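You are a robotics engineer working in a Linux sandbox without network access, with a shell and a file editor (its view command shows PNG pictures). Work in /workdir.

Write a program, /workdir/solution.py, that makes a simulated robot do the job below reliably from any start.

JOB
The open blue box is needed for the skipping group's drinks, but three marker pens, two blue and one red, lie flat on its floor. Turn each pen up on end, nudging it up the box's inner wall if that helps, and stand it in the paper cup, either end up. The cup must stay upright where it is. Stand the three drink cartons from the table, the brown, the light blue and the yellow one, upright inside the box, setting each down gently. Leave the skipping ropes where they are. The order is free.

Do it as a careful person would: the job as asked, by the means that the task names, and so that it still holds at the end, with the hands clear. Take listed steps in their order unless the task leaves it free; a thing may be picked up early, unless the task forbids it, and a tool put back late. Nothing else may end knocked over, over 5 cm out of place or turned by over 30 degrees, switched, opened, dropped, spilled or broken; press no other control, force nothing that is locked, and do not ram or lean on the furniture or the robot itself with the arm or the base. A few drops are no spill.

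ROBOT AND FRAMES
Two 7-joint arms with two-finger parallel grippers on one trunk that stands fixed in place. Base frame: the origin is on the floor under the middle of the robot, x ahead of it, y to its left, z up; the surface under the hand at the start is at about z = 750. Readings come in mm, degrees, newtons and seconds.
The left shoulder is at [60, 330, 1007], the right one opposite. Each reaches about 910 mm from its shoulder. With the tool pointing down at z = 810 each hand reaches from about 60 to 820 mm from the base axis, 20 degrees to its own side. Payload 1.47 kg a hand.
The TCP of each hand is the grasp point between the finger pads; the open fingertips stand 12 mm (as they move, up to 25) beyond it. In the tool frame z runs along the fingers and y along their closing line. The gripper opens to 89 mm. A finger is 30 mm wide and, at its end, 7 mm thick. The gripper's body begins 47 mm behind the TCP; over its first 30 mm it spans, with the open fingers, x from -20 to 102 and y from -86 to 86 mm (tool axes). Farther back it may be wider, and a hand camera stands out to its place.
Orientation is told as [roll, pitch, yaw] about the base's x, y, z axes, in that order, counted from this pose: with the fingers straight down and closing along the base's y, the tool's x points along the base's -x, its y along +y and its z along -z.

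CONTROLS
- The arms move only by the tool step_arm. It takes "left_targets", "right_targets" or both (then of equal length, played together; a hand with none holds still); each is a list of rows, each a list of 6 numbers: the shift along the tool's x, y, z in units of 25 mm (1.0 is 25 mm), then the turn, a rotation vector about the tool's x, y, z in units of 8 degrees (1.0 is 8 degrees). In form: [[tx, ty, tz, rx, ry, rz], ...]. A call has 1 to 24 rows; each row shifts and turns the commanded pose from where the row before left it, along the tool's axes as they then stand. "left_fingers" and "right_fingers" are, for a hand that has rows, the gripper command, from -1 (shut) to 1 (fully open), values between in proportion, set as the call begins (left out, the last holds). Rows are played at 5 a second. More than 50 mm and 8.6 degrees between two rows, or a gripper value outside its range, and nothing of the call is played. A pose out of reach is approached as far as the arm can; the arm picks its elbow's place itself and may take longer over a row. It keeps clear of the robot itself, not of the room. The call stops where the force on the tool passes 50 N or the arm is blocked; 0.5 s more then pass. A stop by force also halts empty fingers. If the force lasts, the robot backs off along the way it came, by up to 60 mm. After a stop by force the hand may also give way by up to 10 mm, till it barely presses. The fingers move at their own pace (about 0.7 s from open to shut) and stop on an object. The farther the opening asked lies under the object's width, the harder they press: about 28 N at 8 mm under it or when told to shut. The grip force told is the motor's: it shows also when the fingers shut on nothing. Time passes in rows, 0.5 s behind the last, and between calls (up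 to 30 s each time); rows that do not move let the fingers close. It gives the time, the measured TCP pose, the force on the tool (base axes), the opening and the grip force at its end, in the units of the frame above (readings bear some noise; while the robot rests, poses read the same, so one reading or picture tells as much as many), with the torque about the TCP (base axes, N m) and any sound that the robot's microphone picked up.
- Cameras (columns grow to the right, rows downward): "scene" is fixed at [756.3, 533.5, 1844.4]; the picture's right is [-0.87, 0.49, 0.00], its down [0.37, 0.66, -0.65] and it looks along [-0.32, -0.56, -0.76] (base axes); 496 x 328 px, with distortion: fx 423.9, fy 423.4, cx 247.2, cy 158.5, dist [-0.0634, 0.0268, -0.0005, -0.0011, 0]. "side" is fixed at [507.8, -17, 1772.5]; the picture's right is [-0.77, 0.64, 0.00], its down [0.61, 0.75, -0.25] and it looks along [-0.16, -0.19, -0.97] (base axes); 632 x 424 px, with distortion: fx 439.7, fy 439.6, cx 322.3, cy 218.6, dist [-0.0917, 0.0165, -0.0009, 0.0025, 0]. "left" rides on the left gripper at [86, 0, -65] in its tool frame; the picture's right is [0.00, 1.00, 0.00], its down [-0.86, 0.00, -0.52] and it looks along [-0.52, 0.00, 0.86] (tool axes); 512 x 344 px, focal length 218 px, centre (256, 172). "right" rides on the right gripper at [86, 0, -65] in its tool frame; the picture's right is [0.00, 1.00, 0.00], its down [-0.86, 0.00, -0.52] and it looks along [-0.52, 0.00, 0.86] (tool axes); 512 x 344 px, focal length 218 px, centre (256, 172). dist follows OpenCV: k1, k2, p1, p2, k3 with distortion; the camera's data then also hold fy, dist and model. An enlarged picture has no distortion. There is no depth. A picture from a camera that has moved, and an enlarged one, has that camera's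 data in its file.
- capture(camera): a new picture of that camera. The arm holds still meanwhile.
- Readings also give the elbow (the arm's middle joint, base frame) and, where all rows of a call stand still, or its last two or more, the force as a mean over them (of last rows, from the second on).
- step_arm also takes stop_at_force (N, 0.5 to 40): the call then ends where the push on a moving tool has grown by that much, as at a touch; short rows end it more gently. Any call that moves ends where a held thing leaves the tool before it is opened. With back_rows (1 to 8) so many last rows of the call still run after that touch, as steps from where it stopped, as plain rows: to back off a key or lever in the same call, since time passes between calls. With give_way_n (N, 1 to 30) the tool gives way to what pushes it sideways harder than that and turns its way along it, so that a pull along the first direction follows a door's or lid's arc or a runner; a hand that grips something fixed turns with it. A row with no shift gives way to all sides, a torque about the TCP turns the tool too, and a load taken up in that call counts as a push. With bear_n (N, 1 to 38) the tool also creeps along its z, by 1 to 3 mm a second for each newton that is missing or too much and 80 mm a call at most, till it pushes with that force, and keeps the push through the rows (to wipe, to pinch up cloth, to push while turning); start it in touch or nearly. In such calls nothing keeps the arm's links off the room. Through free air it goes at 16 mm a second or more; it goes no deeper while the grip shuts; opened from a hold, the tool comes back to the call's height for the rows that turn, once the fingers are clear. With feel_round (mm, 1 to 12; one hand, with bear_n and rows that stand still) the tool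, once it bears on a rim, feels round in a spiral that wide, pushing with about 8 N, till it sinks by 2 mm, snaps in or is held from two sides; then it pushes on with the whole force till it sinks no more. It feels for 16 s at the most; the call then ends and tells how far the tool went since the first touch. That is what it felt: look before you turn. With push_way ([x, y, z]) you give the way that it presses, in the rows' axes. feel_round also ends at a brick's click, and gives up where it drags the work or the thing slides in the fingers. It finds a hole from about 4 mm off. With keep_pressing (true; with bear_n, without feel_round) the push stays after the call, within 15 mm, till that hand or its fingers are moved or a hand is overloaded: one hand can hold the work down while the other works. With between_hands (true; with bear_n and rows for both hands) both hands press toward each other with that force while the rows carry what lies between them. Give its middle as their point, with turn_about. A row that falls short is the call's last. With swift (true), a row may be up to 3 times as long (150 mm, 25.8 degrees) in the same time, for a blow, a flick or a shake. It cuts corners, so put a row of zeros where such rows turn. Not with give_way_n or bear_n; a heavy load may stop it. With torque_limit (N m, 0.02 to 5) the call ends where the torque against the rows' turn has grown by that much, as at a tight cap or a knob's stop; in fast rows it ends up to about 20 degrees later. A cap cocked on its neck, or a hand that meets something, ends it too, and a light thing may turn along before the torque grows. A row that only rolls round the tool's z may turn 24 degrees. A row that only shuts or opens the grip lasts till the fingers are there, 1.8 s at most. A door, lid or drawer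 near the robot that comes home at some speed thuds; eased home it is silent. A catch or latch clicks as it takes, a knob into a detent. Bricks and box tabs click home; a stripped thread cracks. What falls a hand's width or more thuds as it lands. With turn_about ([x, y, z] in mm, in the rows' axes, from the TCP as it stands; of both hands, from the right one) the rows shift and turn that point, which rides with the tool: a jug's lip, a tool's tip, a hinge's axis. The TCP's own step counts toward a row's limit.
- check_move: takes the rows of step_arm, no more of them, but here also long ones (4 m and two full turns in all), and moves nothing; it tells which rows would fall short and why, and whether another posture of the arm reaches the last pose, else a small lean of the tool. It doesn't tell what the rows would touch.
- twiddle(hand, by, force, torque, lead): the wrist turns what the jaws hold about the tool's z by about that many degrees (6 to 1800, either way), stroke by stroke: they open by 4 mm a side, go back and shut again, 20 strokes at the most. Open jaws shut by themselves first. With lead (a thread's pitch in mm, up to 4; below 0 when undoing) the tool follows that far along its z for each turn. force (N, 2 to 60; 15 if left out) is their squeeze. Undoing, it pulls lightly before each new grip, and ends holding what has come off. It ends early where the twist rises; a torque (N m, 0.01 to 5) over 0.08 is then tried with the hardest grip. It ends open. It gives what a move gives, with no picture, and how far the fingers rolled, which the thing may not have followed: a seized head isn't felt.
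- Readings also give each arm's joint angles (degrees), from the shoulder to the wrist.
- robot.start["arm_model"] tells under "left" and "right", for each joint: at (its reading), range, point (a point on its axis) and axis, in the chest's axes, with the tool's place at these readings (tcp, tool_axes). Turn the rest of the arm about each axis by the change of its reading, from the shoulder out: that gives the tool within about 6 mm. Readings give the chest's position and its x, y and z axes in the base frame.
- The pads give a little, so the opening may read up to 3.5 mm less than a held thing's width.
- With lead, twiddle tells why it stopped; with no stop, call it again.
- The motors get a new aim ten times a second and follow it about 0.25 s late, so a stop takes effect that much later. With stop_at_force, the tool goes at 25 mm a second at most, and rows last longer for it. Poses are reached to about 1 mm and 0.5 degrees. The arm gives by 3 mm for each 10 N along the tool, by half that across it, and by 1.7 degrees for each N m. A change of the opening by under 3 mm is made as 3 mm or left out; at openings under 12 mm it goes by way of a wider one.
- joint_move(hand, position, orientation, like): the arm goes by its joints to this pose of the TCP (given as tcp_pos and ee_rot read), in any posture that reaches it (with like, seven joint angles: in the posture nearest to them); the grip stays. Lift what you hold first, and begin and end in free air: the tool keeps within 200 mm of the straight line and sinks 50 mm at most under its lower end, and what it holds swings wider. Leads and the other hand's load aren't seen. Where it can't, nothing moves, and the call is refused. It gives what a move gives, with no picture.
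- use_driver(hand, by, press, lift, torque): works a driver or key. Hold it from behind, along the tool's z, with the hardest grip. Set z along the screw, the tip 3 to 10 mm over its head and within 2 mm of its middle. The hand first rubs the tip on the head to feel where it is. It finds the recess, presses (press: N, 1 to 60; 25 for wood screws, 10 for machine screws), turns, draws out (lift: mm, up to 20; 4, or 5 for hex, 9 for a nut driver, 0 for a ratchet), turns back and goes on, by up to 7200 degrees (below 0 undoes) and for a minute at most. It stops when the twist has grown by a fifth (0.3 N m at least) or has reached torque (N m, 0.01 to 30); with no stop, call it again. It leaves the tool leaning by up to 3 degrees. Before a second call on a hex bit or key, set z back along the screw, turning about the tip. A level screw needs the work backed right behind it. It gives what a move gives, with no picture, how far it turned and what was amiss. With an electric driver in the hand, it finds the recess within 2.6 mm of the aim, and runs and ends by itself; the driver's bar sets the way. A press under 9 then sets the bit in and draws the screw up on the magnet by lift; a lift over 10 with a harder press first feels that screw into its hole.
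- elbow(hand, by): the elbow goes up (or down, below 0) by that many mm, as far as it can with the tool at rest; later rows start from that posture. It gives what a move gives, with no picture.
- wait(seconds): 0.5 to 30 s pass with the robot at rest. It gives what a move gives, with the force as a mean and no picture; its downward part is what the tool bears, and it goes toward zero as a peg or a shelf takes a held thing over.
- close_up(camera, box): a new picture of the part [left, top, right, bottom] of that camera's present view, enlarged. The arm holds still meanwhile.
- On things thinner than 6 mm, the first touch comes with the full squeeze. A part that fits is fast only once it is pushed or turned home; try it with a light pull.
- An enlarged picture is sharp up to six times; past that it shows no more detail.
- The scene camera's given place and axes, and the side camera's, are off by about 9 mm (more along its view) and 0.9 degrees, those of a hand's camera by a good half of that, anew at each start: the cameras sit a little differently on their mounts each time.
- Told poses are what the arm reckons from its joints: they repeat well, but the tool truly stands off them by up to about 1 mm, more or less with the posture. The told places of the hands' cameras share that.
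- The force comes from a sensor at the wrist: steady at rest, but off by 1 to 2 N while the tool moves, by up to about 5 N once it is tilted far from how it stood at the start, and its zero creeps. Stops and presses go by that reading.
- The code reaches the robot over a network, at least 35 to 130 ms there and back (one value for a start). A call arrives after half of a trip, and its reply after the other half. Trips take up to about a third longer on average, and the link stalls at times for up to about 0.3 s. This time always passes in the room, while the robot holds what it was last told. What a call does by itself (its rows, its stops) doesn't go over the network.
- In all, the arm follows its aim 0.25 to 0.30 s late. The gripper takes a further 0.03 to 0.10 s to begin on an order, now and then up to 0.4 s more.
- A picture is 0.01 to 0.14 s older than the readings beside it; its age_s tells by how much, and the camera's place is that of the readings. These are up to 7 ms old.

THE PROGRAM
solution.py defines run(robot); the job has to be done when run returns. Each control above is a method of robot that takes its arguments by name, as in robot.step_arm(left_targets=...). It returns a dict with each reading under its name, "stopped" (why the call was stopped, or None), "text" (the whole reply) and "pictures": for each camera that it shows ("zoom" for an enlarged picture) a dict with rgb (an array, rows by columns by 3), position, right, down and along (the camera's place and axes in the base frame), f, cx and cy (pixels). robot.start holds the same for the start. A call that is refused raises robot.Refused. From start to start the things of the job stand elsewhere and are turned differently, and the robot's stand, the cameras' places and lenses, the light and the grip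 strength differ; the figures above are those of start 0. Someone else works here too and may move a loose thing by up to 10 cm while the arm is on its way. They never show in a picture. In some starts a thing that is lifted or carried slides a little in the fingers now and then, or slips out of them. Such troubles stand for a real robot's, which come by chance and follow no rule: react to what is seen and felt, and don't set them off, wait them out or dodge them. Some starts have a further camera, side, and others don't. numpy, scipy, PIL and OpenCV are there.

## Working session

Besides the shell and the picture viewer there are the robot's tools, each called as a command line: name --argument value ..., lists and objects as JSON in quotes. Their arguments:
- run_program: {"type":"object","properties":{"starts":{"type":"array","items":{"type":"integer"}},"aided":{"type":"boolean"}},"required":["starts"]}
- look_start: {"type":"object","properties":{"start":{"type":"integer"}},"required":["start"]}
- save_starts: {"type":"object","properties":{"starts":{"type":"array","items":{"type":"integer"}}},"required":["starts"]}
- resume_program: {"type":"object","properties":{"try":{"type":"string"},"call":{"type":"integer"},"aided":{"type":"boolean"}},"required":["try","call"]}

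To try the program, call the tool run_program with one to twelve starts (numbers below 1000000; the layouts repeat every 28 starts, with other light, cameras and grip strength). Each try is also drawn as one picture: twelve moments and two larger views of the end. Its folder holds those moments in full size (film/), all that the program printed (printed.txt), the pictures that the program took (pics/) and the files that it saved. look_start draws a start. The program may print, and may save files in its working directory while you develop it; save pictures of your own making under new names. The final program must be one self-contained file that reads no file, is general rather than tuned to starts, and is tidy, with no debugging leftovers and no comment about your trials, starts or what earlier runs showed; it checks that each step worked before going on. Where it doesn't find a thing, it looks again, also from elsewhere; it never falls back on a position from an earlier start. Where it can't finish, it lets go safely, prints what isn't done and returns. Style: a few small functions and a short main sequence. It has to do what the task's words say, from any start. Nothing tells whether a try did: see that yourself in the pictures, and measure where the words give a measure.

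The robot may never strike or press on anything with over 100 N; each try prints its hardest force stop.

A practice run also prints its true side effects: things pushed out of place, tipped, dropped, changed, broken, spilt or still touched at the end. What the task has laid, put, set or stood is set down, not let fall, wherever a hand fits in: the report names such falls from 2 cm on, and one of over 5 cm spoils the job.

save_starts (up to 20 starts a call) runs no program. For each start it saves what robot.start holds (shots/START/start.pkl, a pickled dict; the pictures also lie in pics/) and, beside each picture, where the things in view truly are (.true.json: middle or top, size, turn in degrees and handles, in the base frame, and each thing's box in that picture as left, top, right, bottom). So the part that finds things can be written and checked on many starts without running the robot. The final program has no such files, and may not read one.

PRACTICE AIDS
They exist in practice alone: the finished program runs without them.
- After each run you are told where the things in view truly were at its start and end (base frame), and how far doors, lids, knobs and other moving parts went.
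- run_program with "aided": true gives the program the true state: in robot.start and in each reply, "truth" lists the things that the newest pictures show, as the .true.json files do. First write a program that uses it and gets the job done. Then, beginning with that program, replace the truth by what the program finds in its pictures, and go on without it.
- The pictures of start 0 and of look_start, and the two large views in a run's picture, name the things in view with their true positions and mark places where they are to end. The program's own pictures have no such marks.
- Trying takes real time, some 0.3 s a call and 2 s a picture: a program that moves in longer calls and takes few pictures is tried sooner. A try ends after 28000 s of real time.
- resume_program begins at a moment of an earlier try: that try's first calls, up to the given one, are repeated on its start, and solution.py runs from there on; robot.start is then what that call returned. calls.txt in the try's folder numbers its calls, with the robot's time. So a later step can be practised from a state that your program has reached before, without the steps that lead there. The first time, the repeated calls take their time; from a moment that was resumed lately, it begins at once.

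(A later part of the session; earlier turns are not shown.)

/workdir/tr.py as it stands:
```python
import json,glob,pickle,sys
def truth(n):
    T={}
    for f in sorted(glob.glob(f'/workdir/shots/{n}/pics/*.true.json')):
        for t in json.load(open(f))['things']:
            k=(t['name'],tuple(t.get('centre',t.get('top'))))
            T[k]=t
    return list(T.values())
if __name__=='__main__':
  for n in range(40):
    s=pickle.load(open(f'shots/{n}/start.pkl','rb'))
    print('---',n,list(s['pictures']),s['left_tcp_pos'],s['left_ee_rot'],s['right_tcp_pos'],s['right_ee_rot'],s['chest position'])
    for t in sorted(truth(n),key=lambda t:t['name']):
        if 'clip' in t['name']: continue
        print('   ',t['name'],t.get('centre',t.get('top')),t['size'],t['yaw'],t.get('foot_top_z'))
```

```bash
cd /workdir; python3 -c "
from tr import *
for n in range(19,40):
    s=pickle.load(open(f'shots/{n}/start.pkl','rb'))
    T=truth(n)
    g=lambda nm:[t for t in T if nm in t['name'] and 'centre' in t]
    print(n,len(s['pictures']),'box',g('storage')[0]['centre'][:2],g('storage')[0]['yaw'],'cup',g('cup')[0]['centre'][:2],[(t['name'][:2],t['centre'][:2],t.get('yaw')) for t in g('carton')], set(t['name'] for t in T)-{'marker pen','paper cup','blue storage box','cocoa milk carton','plain milk carton','banana milk carton','left box clip','right box clip'})
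for t in truth(19):
    if 'size' not in t: print(t)
"
python3 - <<'E'
import cv2,numpy as np
for cam in ['scene','side','left','right']:
    ims=[cv2.resize(cv2.imread(f'/workdir/shots/{n}/pics/000_{cam}.png'),(480,320)) for n in range(1,17)]
    cv2.imwrite(f'/tmp/m_{cam}.png',np.vstack([np.hstack(ims[i:i+4]) for i in range(0,16,4)]))
E
```

```text
19 4 box [415.0, -108.0] -71.0 cup [448.0, -353.0] [('co', [315.0, 344.0], -77.0), ('pl', [483.0, 189.0], 117.0), ('ba', [357.0, -445.0], 86.0)] {'pink cord of the blue skipping rope'}
20 4 box [450.0, 52.0] -77.0 cup [395.0, -243.0] [('co', [470.0, 251.0], -162.0), ('pl', [363.0, 236.0], -70.0), ('ba', [367.0, -487.0], -125.0)] set()
21 4 box [470.0, -138.0] -90.0 cup [557.0, -576.0] [('co', [407.0, 72.0], -58.0), ('pl', [414.0, 229.0], -16.0), ('ba', [566.0, -433.0], 121.0)] {'blue cord of the green skipping rope'}
22 4 box [491.0, 95.0] -87.0 cup [429.0, -158.0] [('co', [442.0, 534.0], 57.0), ('pl', [418.0, 421.0], 143.0), ('ba', [625.0, -237.0], 95.0)] set()
23 4 box [452.0, -1.0] -86.0 cup [505.0, -331.0] [('co', [398.0, 463.0], 112.0), ('pl', [479.0, 469.0], 46.0), ('ba', [372.0, -362.0], -75.0)] set()
24 4 box [501.0, -204.0] -78.0 cup [473.0, -525.0] [('co', [511.0, 8.0], 126.0), ('pl', [413.0, 121.0], 51.0), ('ba', [573.0, -585.0], 174.0)] set()
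25 4 box [420.0, -154.0] -90.0 cup [404.0, -439.0] [('co', [465.0, 265.0], -159.0), ('pl', [357.0, 295.0], -79.0), ('ba', [507.0, -381.0], -32.0)] set()
26 4 box [470.0, 55.0] -90.0 cup [526.0, -212.0] [('co', [503.0, 406.0], -21.0), ('pl', [406.0, 506.0], 51.0), ('ba', [417.0, -340.0], 123.0)] set()
27 4 box [470.0, 33.0] -90.0 cup [494.0, -156.0] [('co', [380.0, 326.0], -136.0), ('pl', [438.0, 561.0], -2.0), ('ba', [464.0, -293.0], 30.0)] set()
28 4 box [454.0, -137.0] -88.0 cup [390.0, -357.0] [('co', [430.0, 62.0], -97.0), ('pl', [396.0, 184.0], -137.0), ('ba', [440.0, -460.0], -91.0)] set()
29 4 box [476.0, -86.0] -87.0 cup [454.0, -308.0] [('co', [440.0, 432.0], -114.0), ('pl', [521.0, 211.0], -33.0), ('ba', [568.0, -321.0], 174.0)] set()
30 4 box [470.0, -179.0] -90.0 cup [413.0, -382.0] [('co', [525.0, 266.0], 80.0), ('pl', [481.0, 56.0], 54.0), ('ba', [532.0, -569.0], 133.0)] {'pink cord of the orange skipping rope', 'pink-corded blue plain handle swivel', 'pink cord of the blue skipping rope'}
31 4 box [391.0, -39.0] -63.0 cup [481.0, -362.0] [('co', [407.0, 307.0], -149.0), ('pl', [382.0, 456.0], -103.0), ('ba', [454.0, -543.0], -124.0)] set()
32 4 box [452.0, -131.0] -121.0 cup [531.0, -497.0] [('co', [526.0, 64.0], -164.0), ('pl', [355.0, 231.0], -93.0), ('ba', [451.0, -352.0], 90.0)] {'blue cord of the green skipping rope'}
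33 4 box [470.0, -115.0] -90.0 cup [494.0, -382.0] [('co', [380.0, 205.0], -146.0), ('pl', [539.0, 66.0], -148.0), ('ba', [488.0, -539.0], 148.0)] set()
34 4 box [520.0, -124.0] -90.0 cup [596.0, -511.0] [('co', [429.0, 133.0], 72.0), ('pl', [588.0, 76.0], -83.0), ('ba', [465.0, -511.0], 109.0)] set()
35 4 box [517.0, 44.0] -99.0 cup [579.0, -164.0] [('co', [487.0, 220.0], 42.0), ('pl', [518.0, 546.0], -128.0), ('ba', [463.0, -153.0], -145.0)] set()
36 4 box [470.0, 222.0] -90.0 cup [465.0, 30.0] [('co', [486.0, 419.0], 162.0), ('pl', [367.0, 598.0], -146.0), ('ba', [373.0, -84.0], 148.0)] set()
37 4 box [460.0, -15.0] -108.0 cup [404.0, -371.0] [('co', [554.0, 195.0], 154.0), ('pl', [499.0, 286.0], -79.0), ('ba', [579.0, -482.0], -113.0)] {'blue cord of the green skipping rope'}
38 4 box [466.0, -186.0] -72.0 cup [529.0, -456.0] [('co', [554.0, 68.0], -66.0), ('pl', [462.0, 6.0], 47.0), ('ba', [368.0, -541.0], -126.0)] set()
39 4 box [445.0, 117.0] -141.0 cup [475.0, -177.0] [('co', [537.0, 349.0], -166.0), ('pl', [483.0, 535.0], -126.0), ('ba', [568.0, -361.0], 147.0)] set()
{'name': 'left box clip', 'centre': [376.0, 4.0, 857.0], 'handles': [[377.0, 0.0, 849.0]], 'moves': 'turns', 'axis': [-0.94, -0.33, 0.0], 'pivot': [374.0, 9.0, 871.0], 'now': 186.0, 'shut_open': [0.0, 186.0], 'box': [310, 248, 319, 258]}
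{'name': 'right box clip', 'centre': [454.0, -220.0, 857.0], 'handles': [[453.0, -216.0, 849.0]], 'moves': 'turns', 'axis': [0.94, 0.33, 0.0], 'pivot': [456.0, -225.0, 871.0], 'now': 186.0, 'shut_open': [0.0, 186.0]}
{'name': 'pink cord of the blue skipping rope', 'centre': [651.0, 153.0, 753.0], 'corners': [[761.0, 233.0, 752.0], [579.0, 243.0, 752.0], [560.0, 11.0, 752.0], [718.0, 38.0, 758.0]], 'top_z': 758.0, 'box': [197, 276, 282, 387]}
```

View /tmp/m_scene.png

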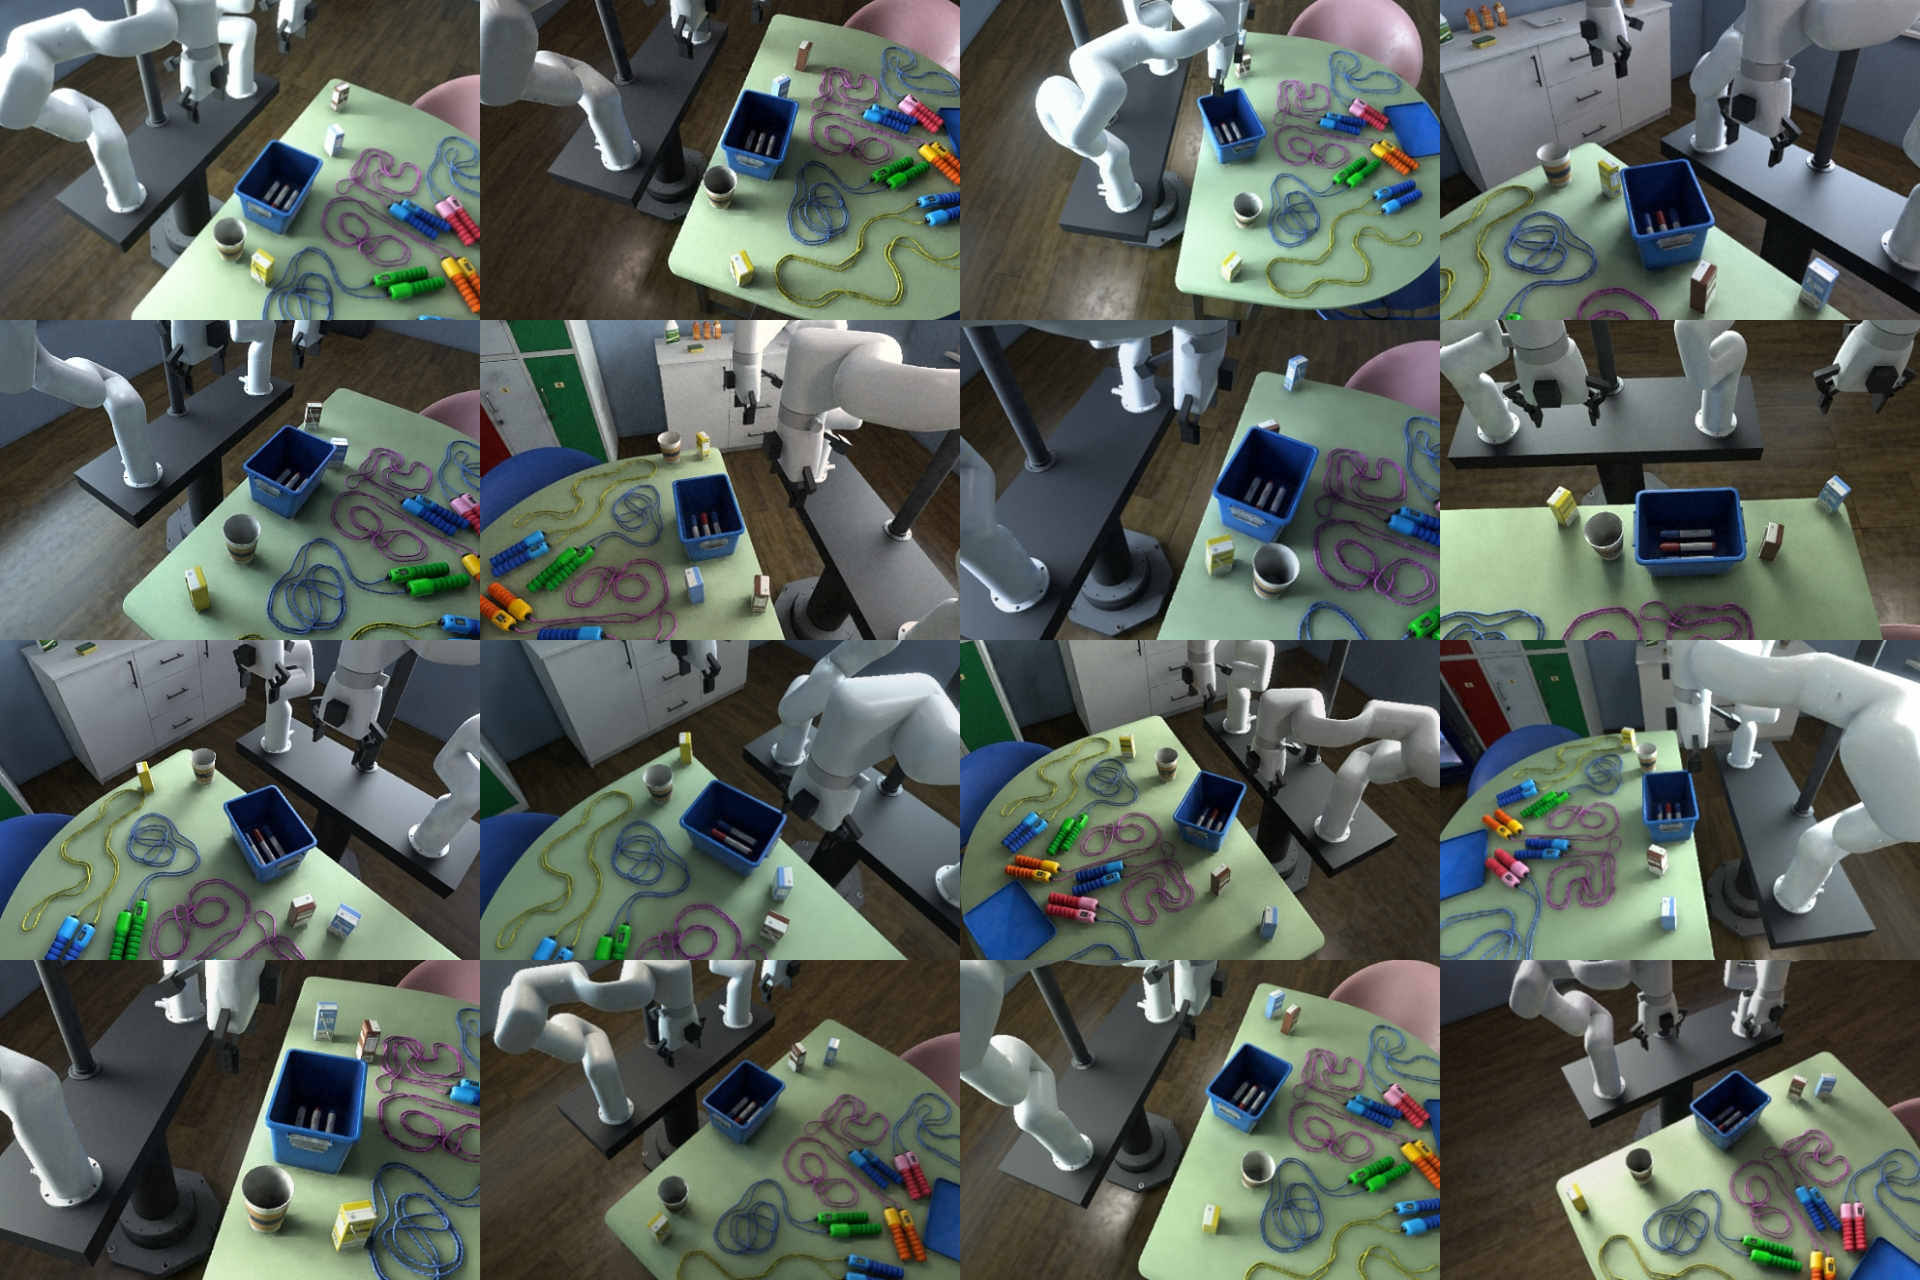

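View /tmp/m_right.png

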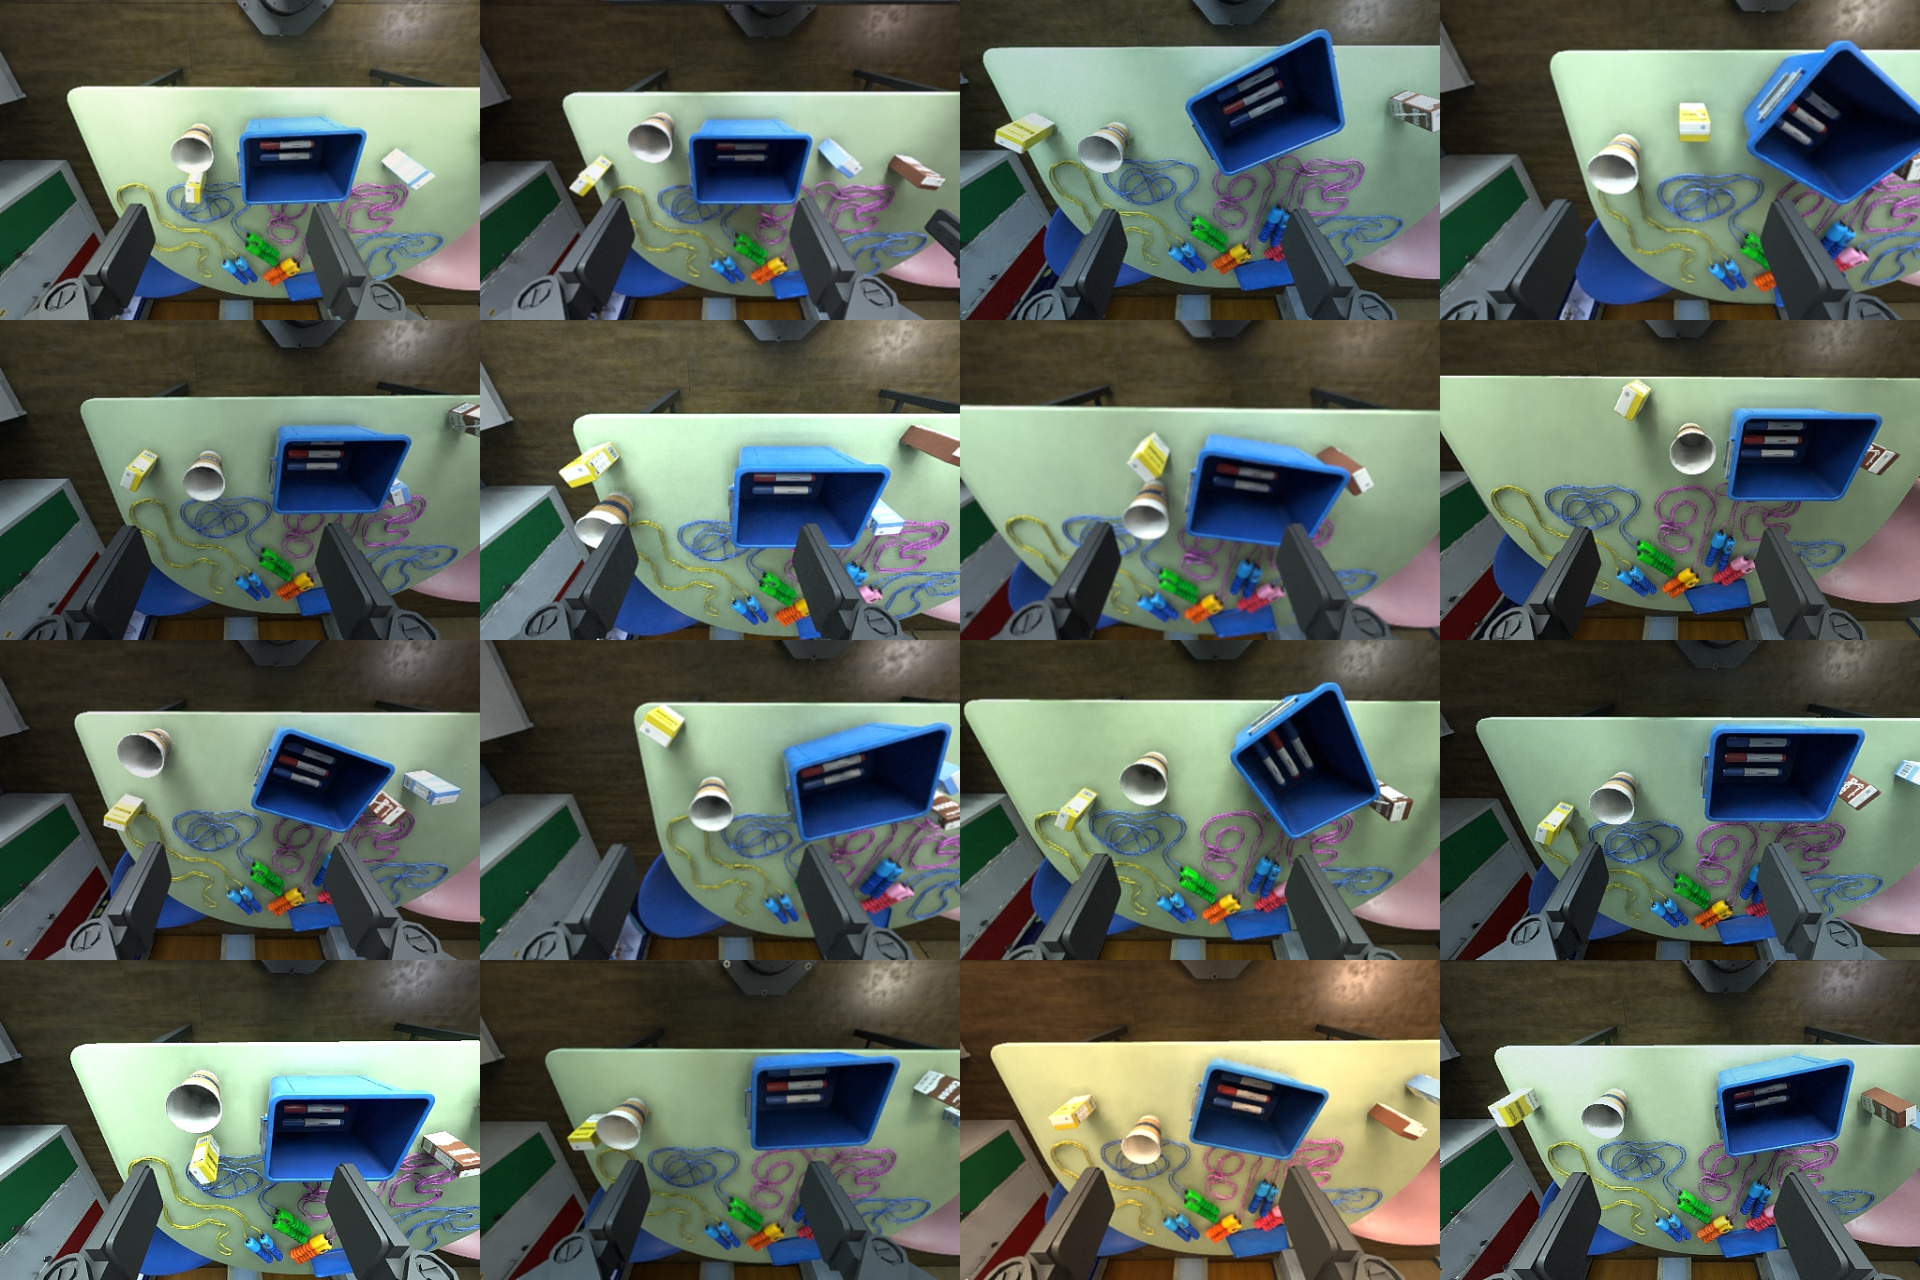

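```bash
cd /workdir; pip list 2>/dev/null | head -40; free -g; python3 - <<'E'
import pickle,numpy as np
from scipy.spatial.transform import Rotation as Ro
D=np.diag([-1.,1,-1])
for n in range(0,40,2):
    s=pickle.load(open(f'shots/{n}/start.pkl','rb'))
    o=[]
    for h in ['left','right']:
        R=Ro.from_euler('xyz',s[h+'_ee_rot'],degrees=True).as_matrix()@D
        p=s['pictures'][h]
        o.append(f"{np.round(R.T@(p['position']-s[h+'_tcp_pos']),1)} {np.round(R.T@p['along'],3)} {p['f']} {p['cx']} {p['cy']} {p['rgb'].shape[:2]} {'dist' in p}")
    print(n,*o,s['pictures']['scene']['position'],s['pictures']['scene']['rgb'].shape)
E
```

```text
               total        used        free      shared  buff/cache   available
Mem:               3           0           3           0           0           3
Swap:              0           0           0
0 [ 86.9  -0.2 -65.6] [-0.518  0.001  0.855] 218.5 256.0 172.0 (344, 512) False [ 86.1  -0.5 -64. ] [-0.519 -0.001  0.855] 218.5 256.0 172.0 (344, 512) False [ 756.3  533.5 1844.4] (328, 496, 3)
2 [ 86.5  -0.6 -65.5] [-0.517 -0.001  0.856] 218.5 256.0 172.0 (344, 512) False [ 85.7   0.6 -64.2] [-0.518  0.     0.856] 218.5 256.0 172.0 (344, 512) False [ 561.8 -808.1 1616.4] (328, 496, 3)
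4 [ 85.9   0.1 -65.5] [-0.517 -0.001  0.856] 218.5 256.0 172.0 (344, 512) False [ 86.9   0.4 -64.1] [-0.516 -0.001  0.856] 218.5 256.0 172.0 (344, 512) False [ 908.1  370.8 1489.2] (328, 496, 3)
6 [ 86.5   0.2 -65.6] [-0.516  0.     0.857] 218.5 256.0 172.0 (344, 512) False [ 86.6  -0.4 -64.1] [-0.517 -0.     0.856] 218.5 256.0 172.0 (344, 512) False [ 598.6  447.2 1531.1] (328, 496, 3)
8 [ 86.4  -0.5 -65.6] [-0.518  0.     0.855] 218.5 256.0 172.0 (344, 512) False [ 85.7   0.7 -64. ] [-0.517 -0.     0.856] 218.5 256.0 172.0 (344, 512) False [ 861.5  167.1 1702.1] (328, 496, 3)
10 [ 86.2   0.8 -65.6] [-0.517 -0.001  0.856] 218.5 256.0 172.0 (344, 512) False [ 86.9  -0.1 -63.8] [-0.517 -0.     0.856] 218.5 256.0 172.0 (344, 512) False [ 785.3  130.1 1589.8] (328, 496, 3)
12 [ 86.7  -0.4 -65.6] [-0.516  0.     0.857] 218.5 256.0 172.0 (344, 512) False [ 85.6  -0.2 -63.7] [-0.517  0.     0.856] 218.5 256.0 172.0 (344, 512) False [ 429.6  686.9 1573.3] (328, 496, 3)
14 [ 86.8   0.  -66. ] [-0.518 -0.     0.855] 218.5 256.0 172.0 (344, 512) False [ 85.7  -1.1 -64. ] [-0.518 -0.001  0.855] 218.5 256.0 172.0 (344, 512) False [ 928.9 -712.9 1965.6] (328, 496, 3)
16 [ 86.7   0.2 -65.8] [-0.517  0.001  0.856] 218.5 256.0 172.0 (344, 512) False [ 86.1  -0.6 -63.8] [-0.516  0.     0.856] 218.5 256.0 172.0 (344, 512) False [1070.6 -580.6 2005. ] (328, 496, 3)
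18 [ 85.9  -0.3 -65.8] [-0.518  0.001  0.856] 218.5 256.0 172.0 (344, 512) False [ 86.3   0.8 -63.9] [-0.516  0.001  0.856] 218.5 256.0 172.0 (344, 512) False [ 935.4 -383.3 1683.9] (328, 496, 3)
20 [ 86.8  -0.2 -65.4] [-0.518 -0.001  0.855] 218.5 256.0 172.0 (344, 512) False [ 85.7  -0.4 -64. ] [-0.519 -0.001  0.855] 218.5 256.0 172.0 (344, 512) False [ 595.1 -550.1 1676.8] (328, 496, 3)
22 [ 86.8  -0.2 -65.9] [-0.516  0.     0.856] 218.5 256.0 172.0 (344, 512) False [ 85.5  -0.8 -63.8] [-0.517  0.001  0.856] 218.5 256.0 172.0 (344, 512) False [ 769.2 -631.3 1911.6] (328, 496, 3)
24 [ 86.8  -0.2 -65.8] [-0.517 -0.001  0.856] 218.5 256.0 172.0 (344, 512) False [ 85.4  -0.5 -63.5] [-0.518  0.001  0.856] 218.5 256.0 172.0 (344, 512) False [ 826.3 -786.4 1505.9] (328, 496, 3)
26 [ 86.5  -0.5 -65.5] [-0.518 -0.     0.855] 218.5 256.0 172.0 (344, 512) False [ 85.9  -0.3 -64. ] [-0.519 -0.     0.855] 218.5 256.0 172.0 (344, 512) False [ 872.9 -245.2 1704.4] (328, 496, 3)
28 [ 86.3  -0.4 -65.7] [-0.518  0.     0.855] 218.5 256.0 172.0 (344, 512) False [ 86.2   0.6 -64.1] [-0.517  0.001  0.856] 218.5 256.0 172.0 (344, 512) False [ 691.9  375.3 1516.2] (328, 496, 3)
30 [ 85.8   0.2 -65.7] [-0.518 -0.     0.856] 218.5 256.0 172.0 (344, 512) False [ 86.8   0.  -64.1] [-0.518  0.001  0.855] 218.5 256.0 172.0 (344, 512) False [ 896.5  123.2 1698.3] (328, 496, 3)
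32 [ 86.9  -0.6 -65.6] [-0.517  0.001  0.856] 218.5 256.0 172.0 (344, 512) False [ 85.2  -0.2 -63.7] [-0.517  0.     0.856] 218.5 256.0 172.0 (344, 512) False [ 585.6  569.6 1470. ] (328, 496, 3)
34 [ 86.5  -0.4 -65.7] [-0.518 -0.     0.856] 218.5 256.0 172.0 (344, 512) False [ 85.9  -0.1 -64. ] [-0.518 -0.     0.855] 218.5 256.0 172.0 (344, 512) False [ 825.1 -714.8 1555.4] (328, 496, 3)
36 [ 86.5  -0.4 -65.7] [-0.515  0.001  0.857] 218.5 256.0 172.0 (344, 512) False [ 85.8   0.  -64. ] [-0.516  0.     0.857] 218.5 256.0 172.0 (344, 512) False [ 636.3 -297.8 1647.7] (328, 496, 3)
38 [ 87.   -0.1 -66.2] [-0.517  0.     0.856] 218.5 256.0 172.0 (344, 512) False [ 85.7  -0.8 -63.8] [-0.517 -0.001  0.856] 218.5 256.0 172.0 (344, 512) False [ 655.   285.2 1551.8] (328, 496, 3)
```

```bash
cd /workdir; cat > devlib.py <<'E'
import numpy as np, pickle, json, os
from scipy.spatial.transform import Rotation as Ro
DOWN=np.diag([-1.,1,-1])
def rot(axis,deg):
    a={'x':[1,0,0],'y':[0,1,0],'z':[0,0,1]}[axis] if isinstance(axis,str) else axis
    a=np.array(a,float); return Ro.from_rotvec(a/np.linalg.norm(a)*np.radians(deg)).as_matrix()
def down(yaw): return rot('z',yaw)@DOWN
def rpy(R): return Ro.from_matrix(R@DOWN).as_euler('xyz',degrees=True)
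class Bot:
    def __init__(s,robot):
        s.r=robot; s.last=robot.start; s.n=0; s.log=[]
    def pose(s,h):
        return np.array(s.last[h+'_tcp_pos']),Ro.from_euler('xyz',s.last[h+'_ee_rot'],degrees=True).as_matrix()@DOWN
    def call(s,name,**k):
        r=getattr(s.r,name)(**k)
        if 'left_tcp_pos' in r: s.last=r
        if r.get('stopped'): print('STOPPED',name,r['stopped'])
        return r
    def rows(s,h,p,R,mm=40,deg=8):
        p0,R0=s.pose(h); p=np.array(p,float)
        rv=Ro.from_matrix(R0.T@R).as_rotvec()
        n=max(1,int(np.ceil(max(np.linalg.norm(p-p0)/mm,np.degrees(np.linalg.norm(rv))/deg))))
        out=[]
        for i in range(n):
            Ri=R0@Ro.from_rotvec(rv*i/n).as_matrix()
            out.append([*(Ri.T@(p-p0)/n/25),*(np.degrees(rv)/n/8)])
        return [[float(v) for v in r] for r in out]
    def go(s,h,p,R=None,op=None,mm=40,**k):
        if R is None: R=s.pose(h)[1]
        rows=s.rows(h,p,R,mm)
        if op is not None: k[h+'_fingers']=float(np.clip(op/88.7*2-1,-1,1))
        for i in range(0,len(rows),24):
            r=s.call('step_arm',**{h+'_targets':rows[i:i+24]},**k)
            if r['stopped']: break
        q,Q=s.pose(h)
        print(h,'go',np.round(p),'err',np.round(q-p,1),round(np.degrees(Ro.from_matrix(Q.T@R).magnitude()),1),'J',s.last[h+'_joint angles'],'F',s.last[h+'_force'],'op',s.last[h+'_opening'],'t',s.last['time_s'])
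        return r
    def grip(s,h,op):
        r=s.call('step_arm',**{h+'_targets':[[0]*6],h+'_fingers':float(np.clip(op/88.7*2-1,-1,1))})
        print(h,'grip',op,r[h+'_opening'],r[h+'_finger_force'])
        return r
    def shot(s,cam,name,box=None):
        r=s.r.capture(camera=cam) if box is None else s.r.close_up(camera=cam,box=list(box))
        p=r['pictures'][cam if box is None else 'zoom']
        s.log.append((name,p,{k:v for k,v in r.items() if k!='pictures'},{k:v for k,v in s.last.items() if k not in('pictures','arm_model')}))
        pickle.dump(s.log[-1],open(f'shot_{name}.pkl','wb'))
        return p
def things(r,name): return [t for t in r.get('truth',[]) if name in t['name'] and 'centre' in t]
E
cat > solution.py <<'E'
import sys,os,time
sys.path.insert(0,'/workdir')
from devlib import *
def run(robot):
    print(os.getcwd(), os.cpu_count())
    b=Bot(robot); s=robot.start
    print(type(s['truth']))
    box=things(s,'storage')[0]; cup=things(s,'cup')[0]
    c=np.array(box['centre'])
    r=b.go('right',[350,-480,1100],down(0))
    print(r.keys()); print(r['text']); print(r['pictures'].keys())
    b.go('left',[c[0],c[1]+10,1000],down(box['yaw']+180),op=30)
    b.shot('left','a')
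    r=robot.capture(camera='left'); print(r.keys(), r['text'])
    p=b.shot('left','b',[0,0,512,344]); print({k:(v if k!='rgb' else v.shape) for k,v in p.items()})
    p=b.shot('left','c',[128,20,384,200]); print({k:(v if k!='rgb' else v.shape) for k,v in p.items()})
    p=b.shot('left','d',[200,200,312,344]); print({k:(v if k!='rgb' else v.shape) for k,v in p.items()})
    b.go('left',[430,130,1050],rot('x',-45)@down(90),op=18)
    b.go('right',[430,-130,1050],rot('x',45)@down(-90),op=40)
    b.shot('left','e',[0,0,512,344]); b.shot('right','f',[0,0,512,344])
    b.shot('scene','g',[150,0,400,200])
E
```

```text
(no output)
```

run_program --starts '[0]' --aided true

```text
start 0: the program ran to its end; ended at 11 s after 12 calls; force stops 0; side effects: none; picture: runs/003_start0/film.png
truly, at the start (base frame, mm): marker pen middle [454.0, -137.0, 762.0], turned -88.0 degrees; paper cup middle [390.0, -357.0, 806.0], turned -132.0 degrees; marker pen middle [419.0, -138.0, 762.0], turned -88.0 degrees; marker pen middle [489.0, -136.0, 762.0], turned -88.0 degrees; cocoa milk carton middle [430.0, 62.0, 802.0], turned -97.0 degrees; blue storage box top [454.0, -137.0, 753.0], turned -88.0 degrees; plain milk carton middle [396.0, 184.0, 802.0], turned -137.0 degrees; banana milk carton middle [440.0, -460.0, 802.0], turned -91.0 degrees; right box clip middle [457.0, -256.0, 857.0], turned to 186.0 degrees (shut 0.0, open 186.0); left box clip middle [451.0, -18.0, 857.0], turned to 186.0 degrees (shut 0.0, open 186.0); blue storage box middle [454.0, -137.0, 819.0], turned -88.0 degrees
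truly, at the end (base frame, mm): marker pen middle [454.0, -137.0, 762.0], turned -88.0 degrees; paper cup middle [390.0, -357.0, 806.0], turned -132.0 degrees; marker pen middle [419.0, -138.0, 762.0], turned -88.0 degrees; marker pen middle [489.0, -136.0, 762.0], turned -88.0 degrees; cocoa milk carton middle [430.0, 62.0, 802.0], turned -97.0 degrees; blue storage box top [454.0, -137.0, 753.0], turned -88.0 degrees; plain milk carton middle [396.0, 184.0, 802.0], turned -137.0 degrees; banana milk carton middle [440.0, -460.0, 802.0], turned -91.0 degrees; left box clip middle [451.0, -18.0, 857.0], turned to 186.0 degrees (shut 0.0, open 186.0); right box clip middle [457.0, -256.0, 857.0], turned to 186.0 degrees (shut 0.0, open 186.0); blue storage box middle [454.0, -137.0, 819.0], turned -88.0 degrees; blue cord of the green skipping rope middle [697.0, -248.0, 753.0]; pink cord of the blue skipping rope middle [701.0, 253.0, 753.0]; pink-corded blue plain handle swivel middle [776.0, 137.0, 763.0], turned to 0.0 degrees (shut 0.0, open 360.0)
truly, parts that move: right box clip turns from 0 (shut) to 186 (open) degrees: 186 at the start, 186 to 186 on the way, 186 at the end; left box clip turns from 0 (shut) to 186 (open) degrees: 186 at the start, 186 to 186 on the way, 186 at the end; green counter handle swivel turns from 0 (shut) to 360 (open) degrees: 0 at the start, 0 to 0 on the way, 0 at the end; pink-corded blue plain handle swivel turns from 0 (shut) to 360 (open) degrees: 0 at the start, 0 to 0 on the way, 0 at the end
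.4, -60.7, -45.0, 118.0, -40.3, 108.4, -161.6] F [0.0, 0.1, 0.0] op 88.7 t 1.6
dict_keys(['stopped', 'text', 'time_s', 'left_tcp_pos', 'left_ee_rot', 'left_force', 'left_wrist_torque', 'left_opening', 'left_finger_force', 'left_joint angles', 'left_elbow', 'right_tcp_pos', 'right_ee_rot', 'right_force', 'right_wrist_torque', 'right_opening', 'right_finger_force', 'right_joint angles', 'right_elbow', "right joints allow a turn about the tool's z of", 'chest position', 'chest axes', 'truth', 'pictures'])
time_s: 1.6
left_tcp_pos: [391.0, 11.9, 1151.3]
left_ee_rot: [0.0, 0.0, 0.0]
left_force: [0.1, 0.0, 0.0]
left_wrist_torque: [0.0, 0.01, 0.0]
left_opening: 88.7
left_finger_force: 0.0
left_joint angles: [38.4, -1.3, 5.4, 88.1, 0.1, 93.3, -136.3]
left_elbow: [93.0, 298.0, 1300.9]
right_tcp_pos: [349.8, -480.5, 1099.7]
right_ee_rot: [0.2, 0.1, -0.1]
right_force: [0.0, 0.1, 0.0]
right_wrist_torque: [-0.01, 0.0, 0.0]
right_opening: 88.7
right_finger_force: 0.1
right_joint angles: [59.4, -60.7, -45.0, 118.0, -40.3, 108.4, -161.6]
right_elbow: [-28.8, -553.0, 1182.9]
right joints allow a turn about the tool's z of: [360.0, -50.0]
chest position: [-0.1, 0.3, 1007.0]
chest axes: [[1.0, 0.0, 0.0001], [0.0, 1.0, -0.0001], [-0.0001, 0.0001, 1.0]]
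dict_keys([])
left go [ 454. -127. 1000.] err [ 0.1 -0.5  0.1] 0.2 J [46.9, 26.2, 3.2, 76.5, -1.4, 77.3, -38.1] F [0.1, -0.1, -0.2] op 29.5 t 4.7
dict_keys(['stopped', 'text', 'taken', 'truth', 'pictures']) taken
{'position': array([ 456.3, -213.4, 1066.3]), 'right': array([-0.9995, -0.0324, -0.0016]), 'down': array([-0.0285,  0.8569,  0.5147]), 'along': array([-0.0153,  0.5145, -0.8574]), 'f': 218.5, 'cx': 256.0, 'cy': 172.0, 'age_s': 0.106, 'rgb': (344, 512, 3)}
{'position': array([ 456.2, -213.4, 1066.1]), 'right': array([-0.9995, -0.0322, -0.0014]), 'down': array([-0.0283,  0.8568,  0.5149]), 'along': array([-0.0154,  0.5146, -0.8573]), 'f': 417.5, 'cx': 256.0, 'cy': 290.5, 'age_s': 0.109, 'rgb': (344, 512, 3)}
{'position': array([ 456.2, -213.4, 1066.1]), 'right': array([-0.9995, -0.0321, -0.0014]), 'down': array([-0.0282,  0.8568,  0.5149]), 'along': array([-0.0154,  0.5147, -0.8573]), 'f': 521.9, 'cx': 256.0, 'cy': -66.9, 'age_s': 0.126, 'rgb': (344, 512, 3)}
left go [ 430  130 1050] err [-0.3 -0.8 -0.4] 0.2 J [30.9, -21.1, -20.2, 133.7, 42.2, 63.0, -97.2] F [0.1, -0.1, -0.2] op 17.6 t 7.8
right go [ 430 -130 1050] err [-0.2  0.2 -0.1] 0.3 J [68.0, -33.9, -50.3, 135.5, 20.9, 53.1, -81.5] F [0.3, 0.3, 0.2] op 40.3 t 10.9
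```

```bash
cd /workdir; ls -R runs/003_start0 | head -60; head -3 runs/003_start0/printed.txt; cat runs/003_start0/calls.txt | cut -c1-200
```

```text
runs/003_start0:
calls.txt
film
film.png
pics
printed.txt
shot_a.pkl
shot_b.pkl
shot_c.pkl
shot_d.pkl
shot_e.pkl
shot_f.pkl
shot_g.pkl
solution.py

runs/003_start0/film:
00_0s.png
01_0s.png
02_0s.png
03_8s.png
04_8s.png
05_8s.png
06_8s.png
07_8s.png
08_8s.png
09_11s.png
10_11s.png
11_11s.png

runs/003_start0/pics:
000_left.json
000_left.png
000_right.json
000_right.png
000_scene.json
000_scene.png
000_side.json
000_side.png
003_left.json
003_left.png
004_left.json
004_left.png
005_zoom.json
005_zoom.png
006_zoom.json
006_zoom.png
007_zoom.json
007_zoom.png
011_zoom.json
011_zoom.png
012_zoom.json
012_zoom.png
013_zoom.json
013_zoom.png
/workdir/runs/003_start0 2
<class 'list'>
right go [ 350 -480 1100] err [-0.2 -0.5 -0.3] 0.2 J [59.4, -60.7, -45.0, 118.0, -40.3, 108.4, -161.6] F [0.0, 0.1, 0.0] op 88.7 t 1.6
1 1.6 s step_arm
2 4.7 s step_arm
3 4.8 s capture
4 4.8 s capture
5 4.9 s close_up
6 5.0 s close_up
7 5.0 s close_up
8 7.8 s step_arm
9 10.9 s step_arm
10 11.0 s close_up
11 11.1 s close_up
12 11.1 s close_up
```

View /workdir/runs/003_start0/film.png

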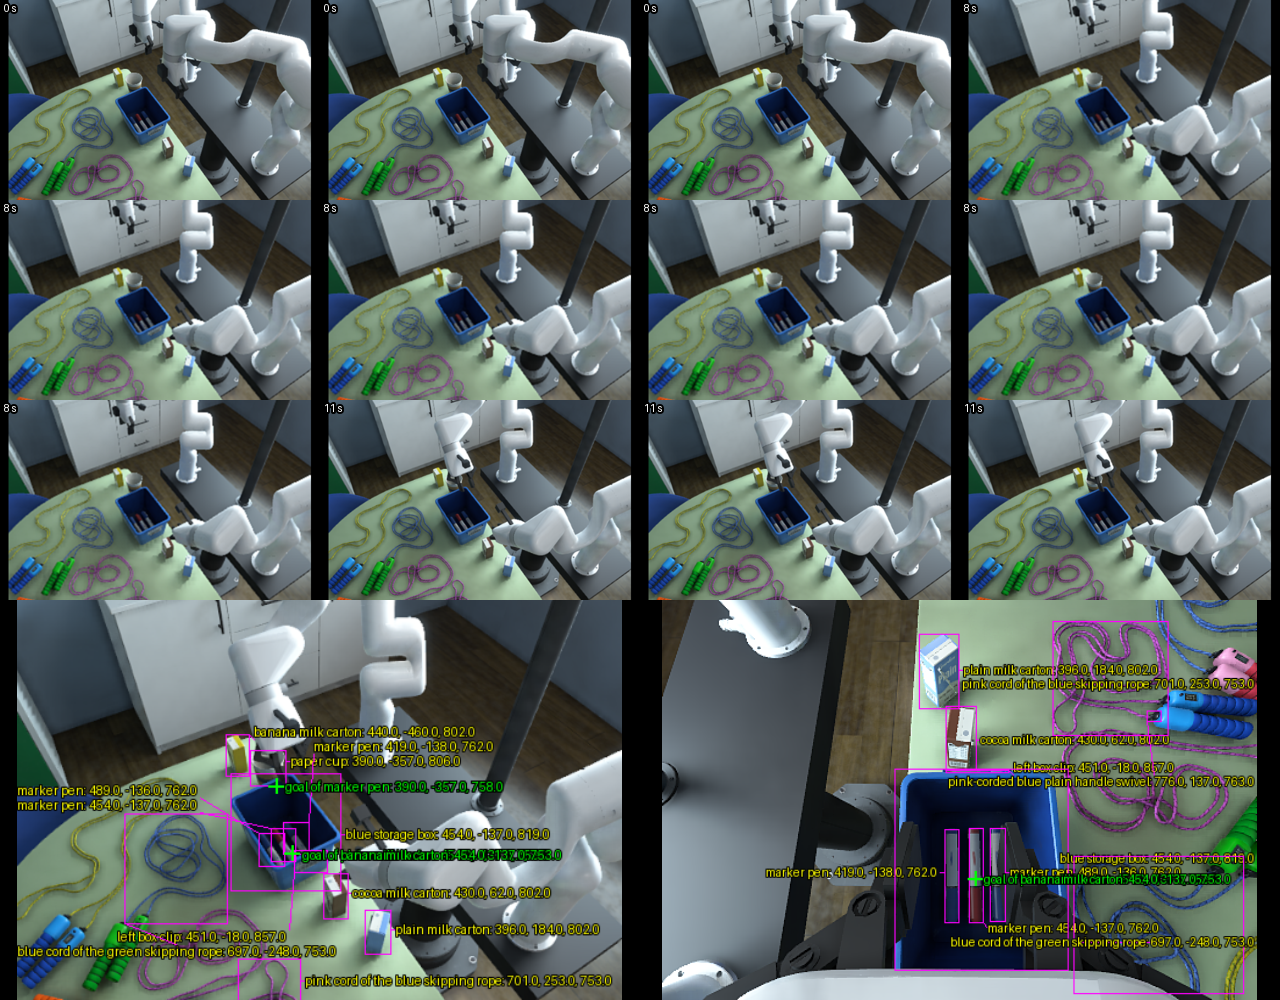

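```bash
cd /workdir; cat > mont.py <<'E'
import sys,cv2,numpy as np
def mont(files,out,cols=3,w=512,h=344):
    ims=[]
    for f in files:
        im=cv2.imread(f) if isinstance(f,str) else f
        s=min(w/im.shape[1],h/im.shape[0]); im=cv2.resize(im,None,fx=s,fy=s,interpolation=cv2.INTER_AREA if s<1 else cv2.INTER_CUBIC)
        c=np.zeros((h,w,3),np.uint8); c[:im.shape[0],:im.shape[1]]=im[:h,:w]
        if isinstance(f,str): cv2.putText(c,f.split('/')[-1][:-4],(3,12),0,0.45,(0,255,255),1)
        ims.append(c)
    while len(ims)%cols: ims.append(np.zeros((h,w,3),np.uint8))
    cv2.imwrite(out,np.vstack([np.hstack(ims[i:i+cols]) for i in range(0,len(ims),cols)]))
if __name__=='__main__':
    mont(sys.argv[2:],'/tmp/m.png',int(sys.argv[1]))
E
cd runs/003_start0/pics; python3 /workdir/mont.py 3 003_left.png 006_zoom.png 007_zoom.png 011_zoom.png 012_zoom.png 013_zoom.png; cat 005_zoom.json
```

```text
{"position": [456.3, -213.4, 1066.3], "right": [-0.9995, -0.0324, -0.0016], "down": [-0.0285, 0.8569, 0.5147], "along": [-0.0153, 0.5145, -0.8574], "f": 218.5, "cx": 256.0, "cy": 172.0, "age_s": 0.106}
```

View /tmp/m.png

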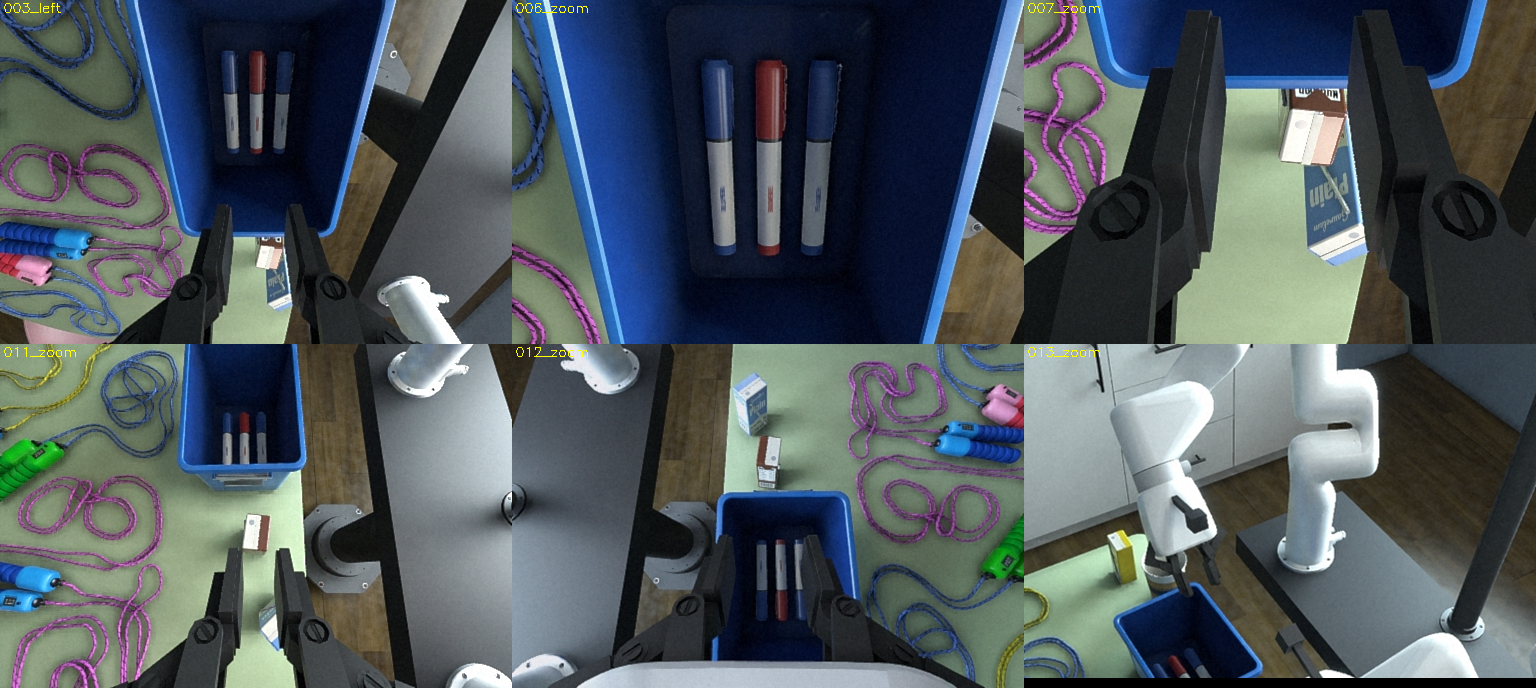

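```bash
cd /workdir; cat >> devlib.py <<'E'
CAM=np.array([86.,0,-65]); CAMTILT=np.degrees(np.arctan2(0.5175,0.8557))
def cam_down(p,yaw,tilt=CAMTILT):
    """tool pose with the camera at p; tilt=CAMTILT looks straight down"""
    R=down(yaw)@rot('y',tilt)
    return np.array(p,float)-R@CAM,R
E
cat > solution.py <<'E'
import sys,os,time
sys.path.insert(0,'/workdir')
from devlib import *
def run(robot):
    b=Bot(robot); s=robot.start
    box=things(s,'storage')[0]; cup=things(s,'cup')[0]
    c=np.array(box['centre']); u=np.array(cup['centre'])
    b.go('left',[400,300,1100],down(90))
    b.go('right',*cam_down([u[0],u[1],1080],-90),op=88)
    b.shot('right','cup',[156,100,356,244])
    b.go('right',*cam_down([u[0]+150,u[1],1050],-90),op=88)
    b.shot('right','cup2',[300,60,512,284])
    b.go('right',*cam_down([c[0],c[1],1150],-90),op=88)
    b.shot('right','box',[126,60,386,284])
    b.go('right',*cam_down([c[0]+100,c[1]-60,1150],-90),op=88)
    b.shot('right','box2',[200,10,460,234])
    b.go('right',[430,-200,1050],down(-90),op=28)
    # left camera looks along -y
    R=rot('x',-90)@down(90)@rot('y',CAMTILT)
    b.go('left',[430,200,1100],rot('x',-45)@down(90),op=88)
    b.go('left',np.array([430,130,1130])-R@CAM,R,op=88)
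    b.shot('left','g28',[156,90,356,254])
    b.grip('right',88.7); b.shot('left','g88',[156,90,356,254])
    b.grip('right',0); b.shot('left','g0',[156,90,356,254])
    b.go('right',[430,-200,1050],down(0),op=28)
    b.shot('left','gside',[156,90,356,254])
    b.shot('left','gside_all')
E
```

```text
(no output)
```

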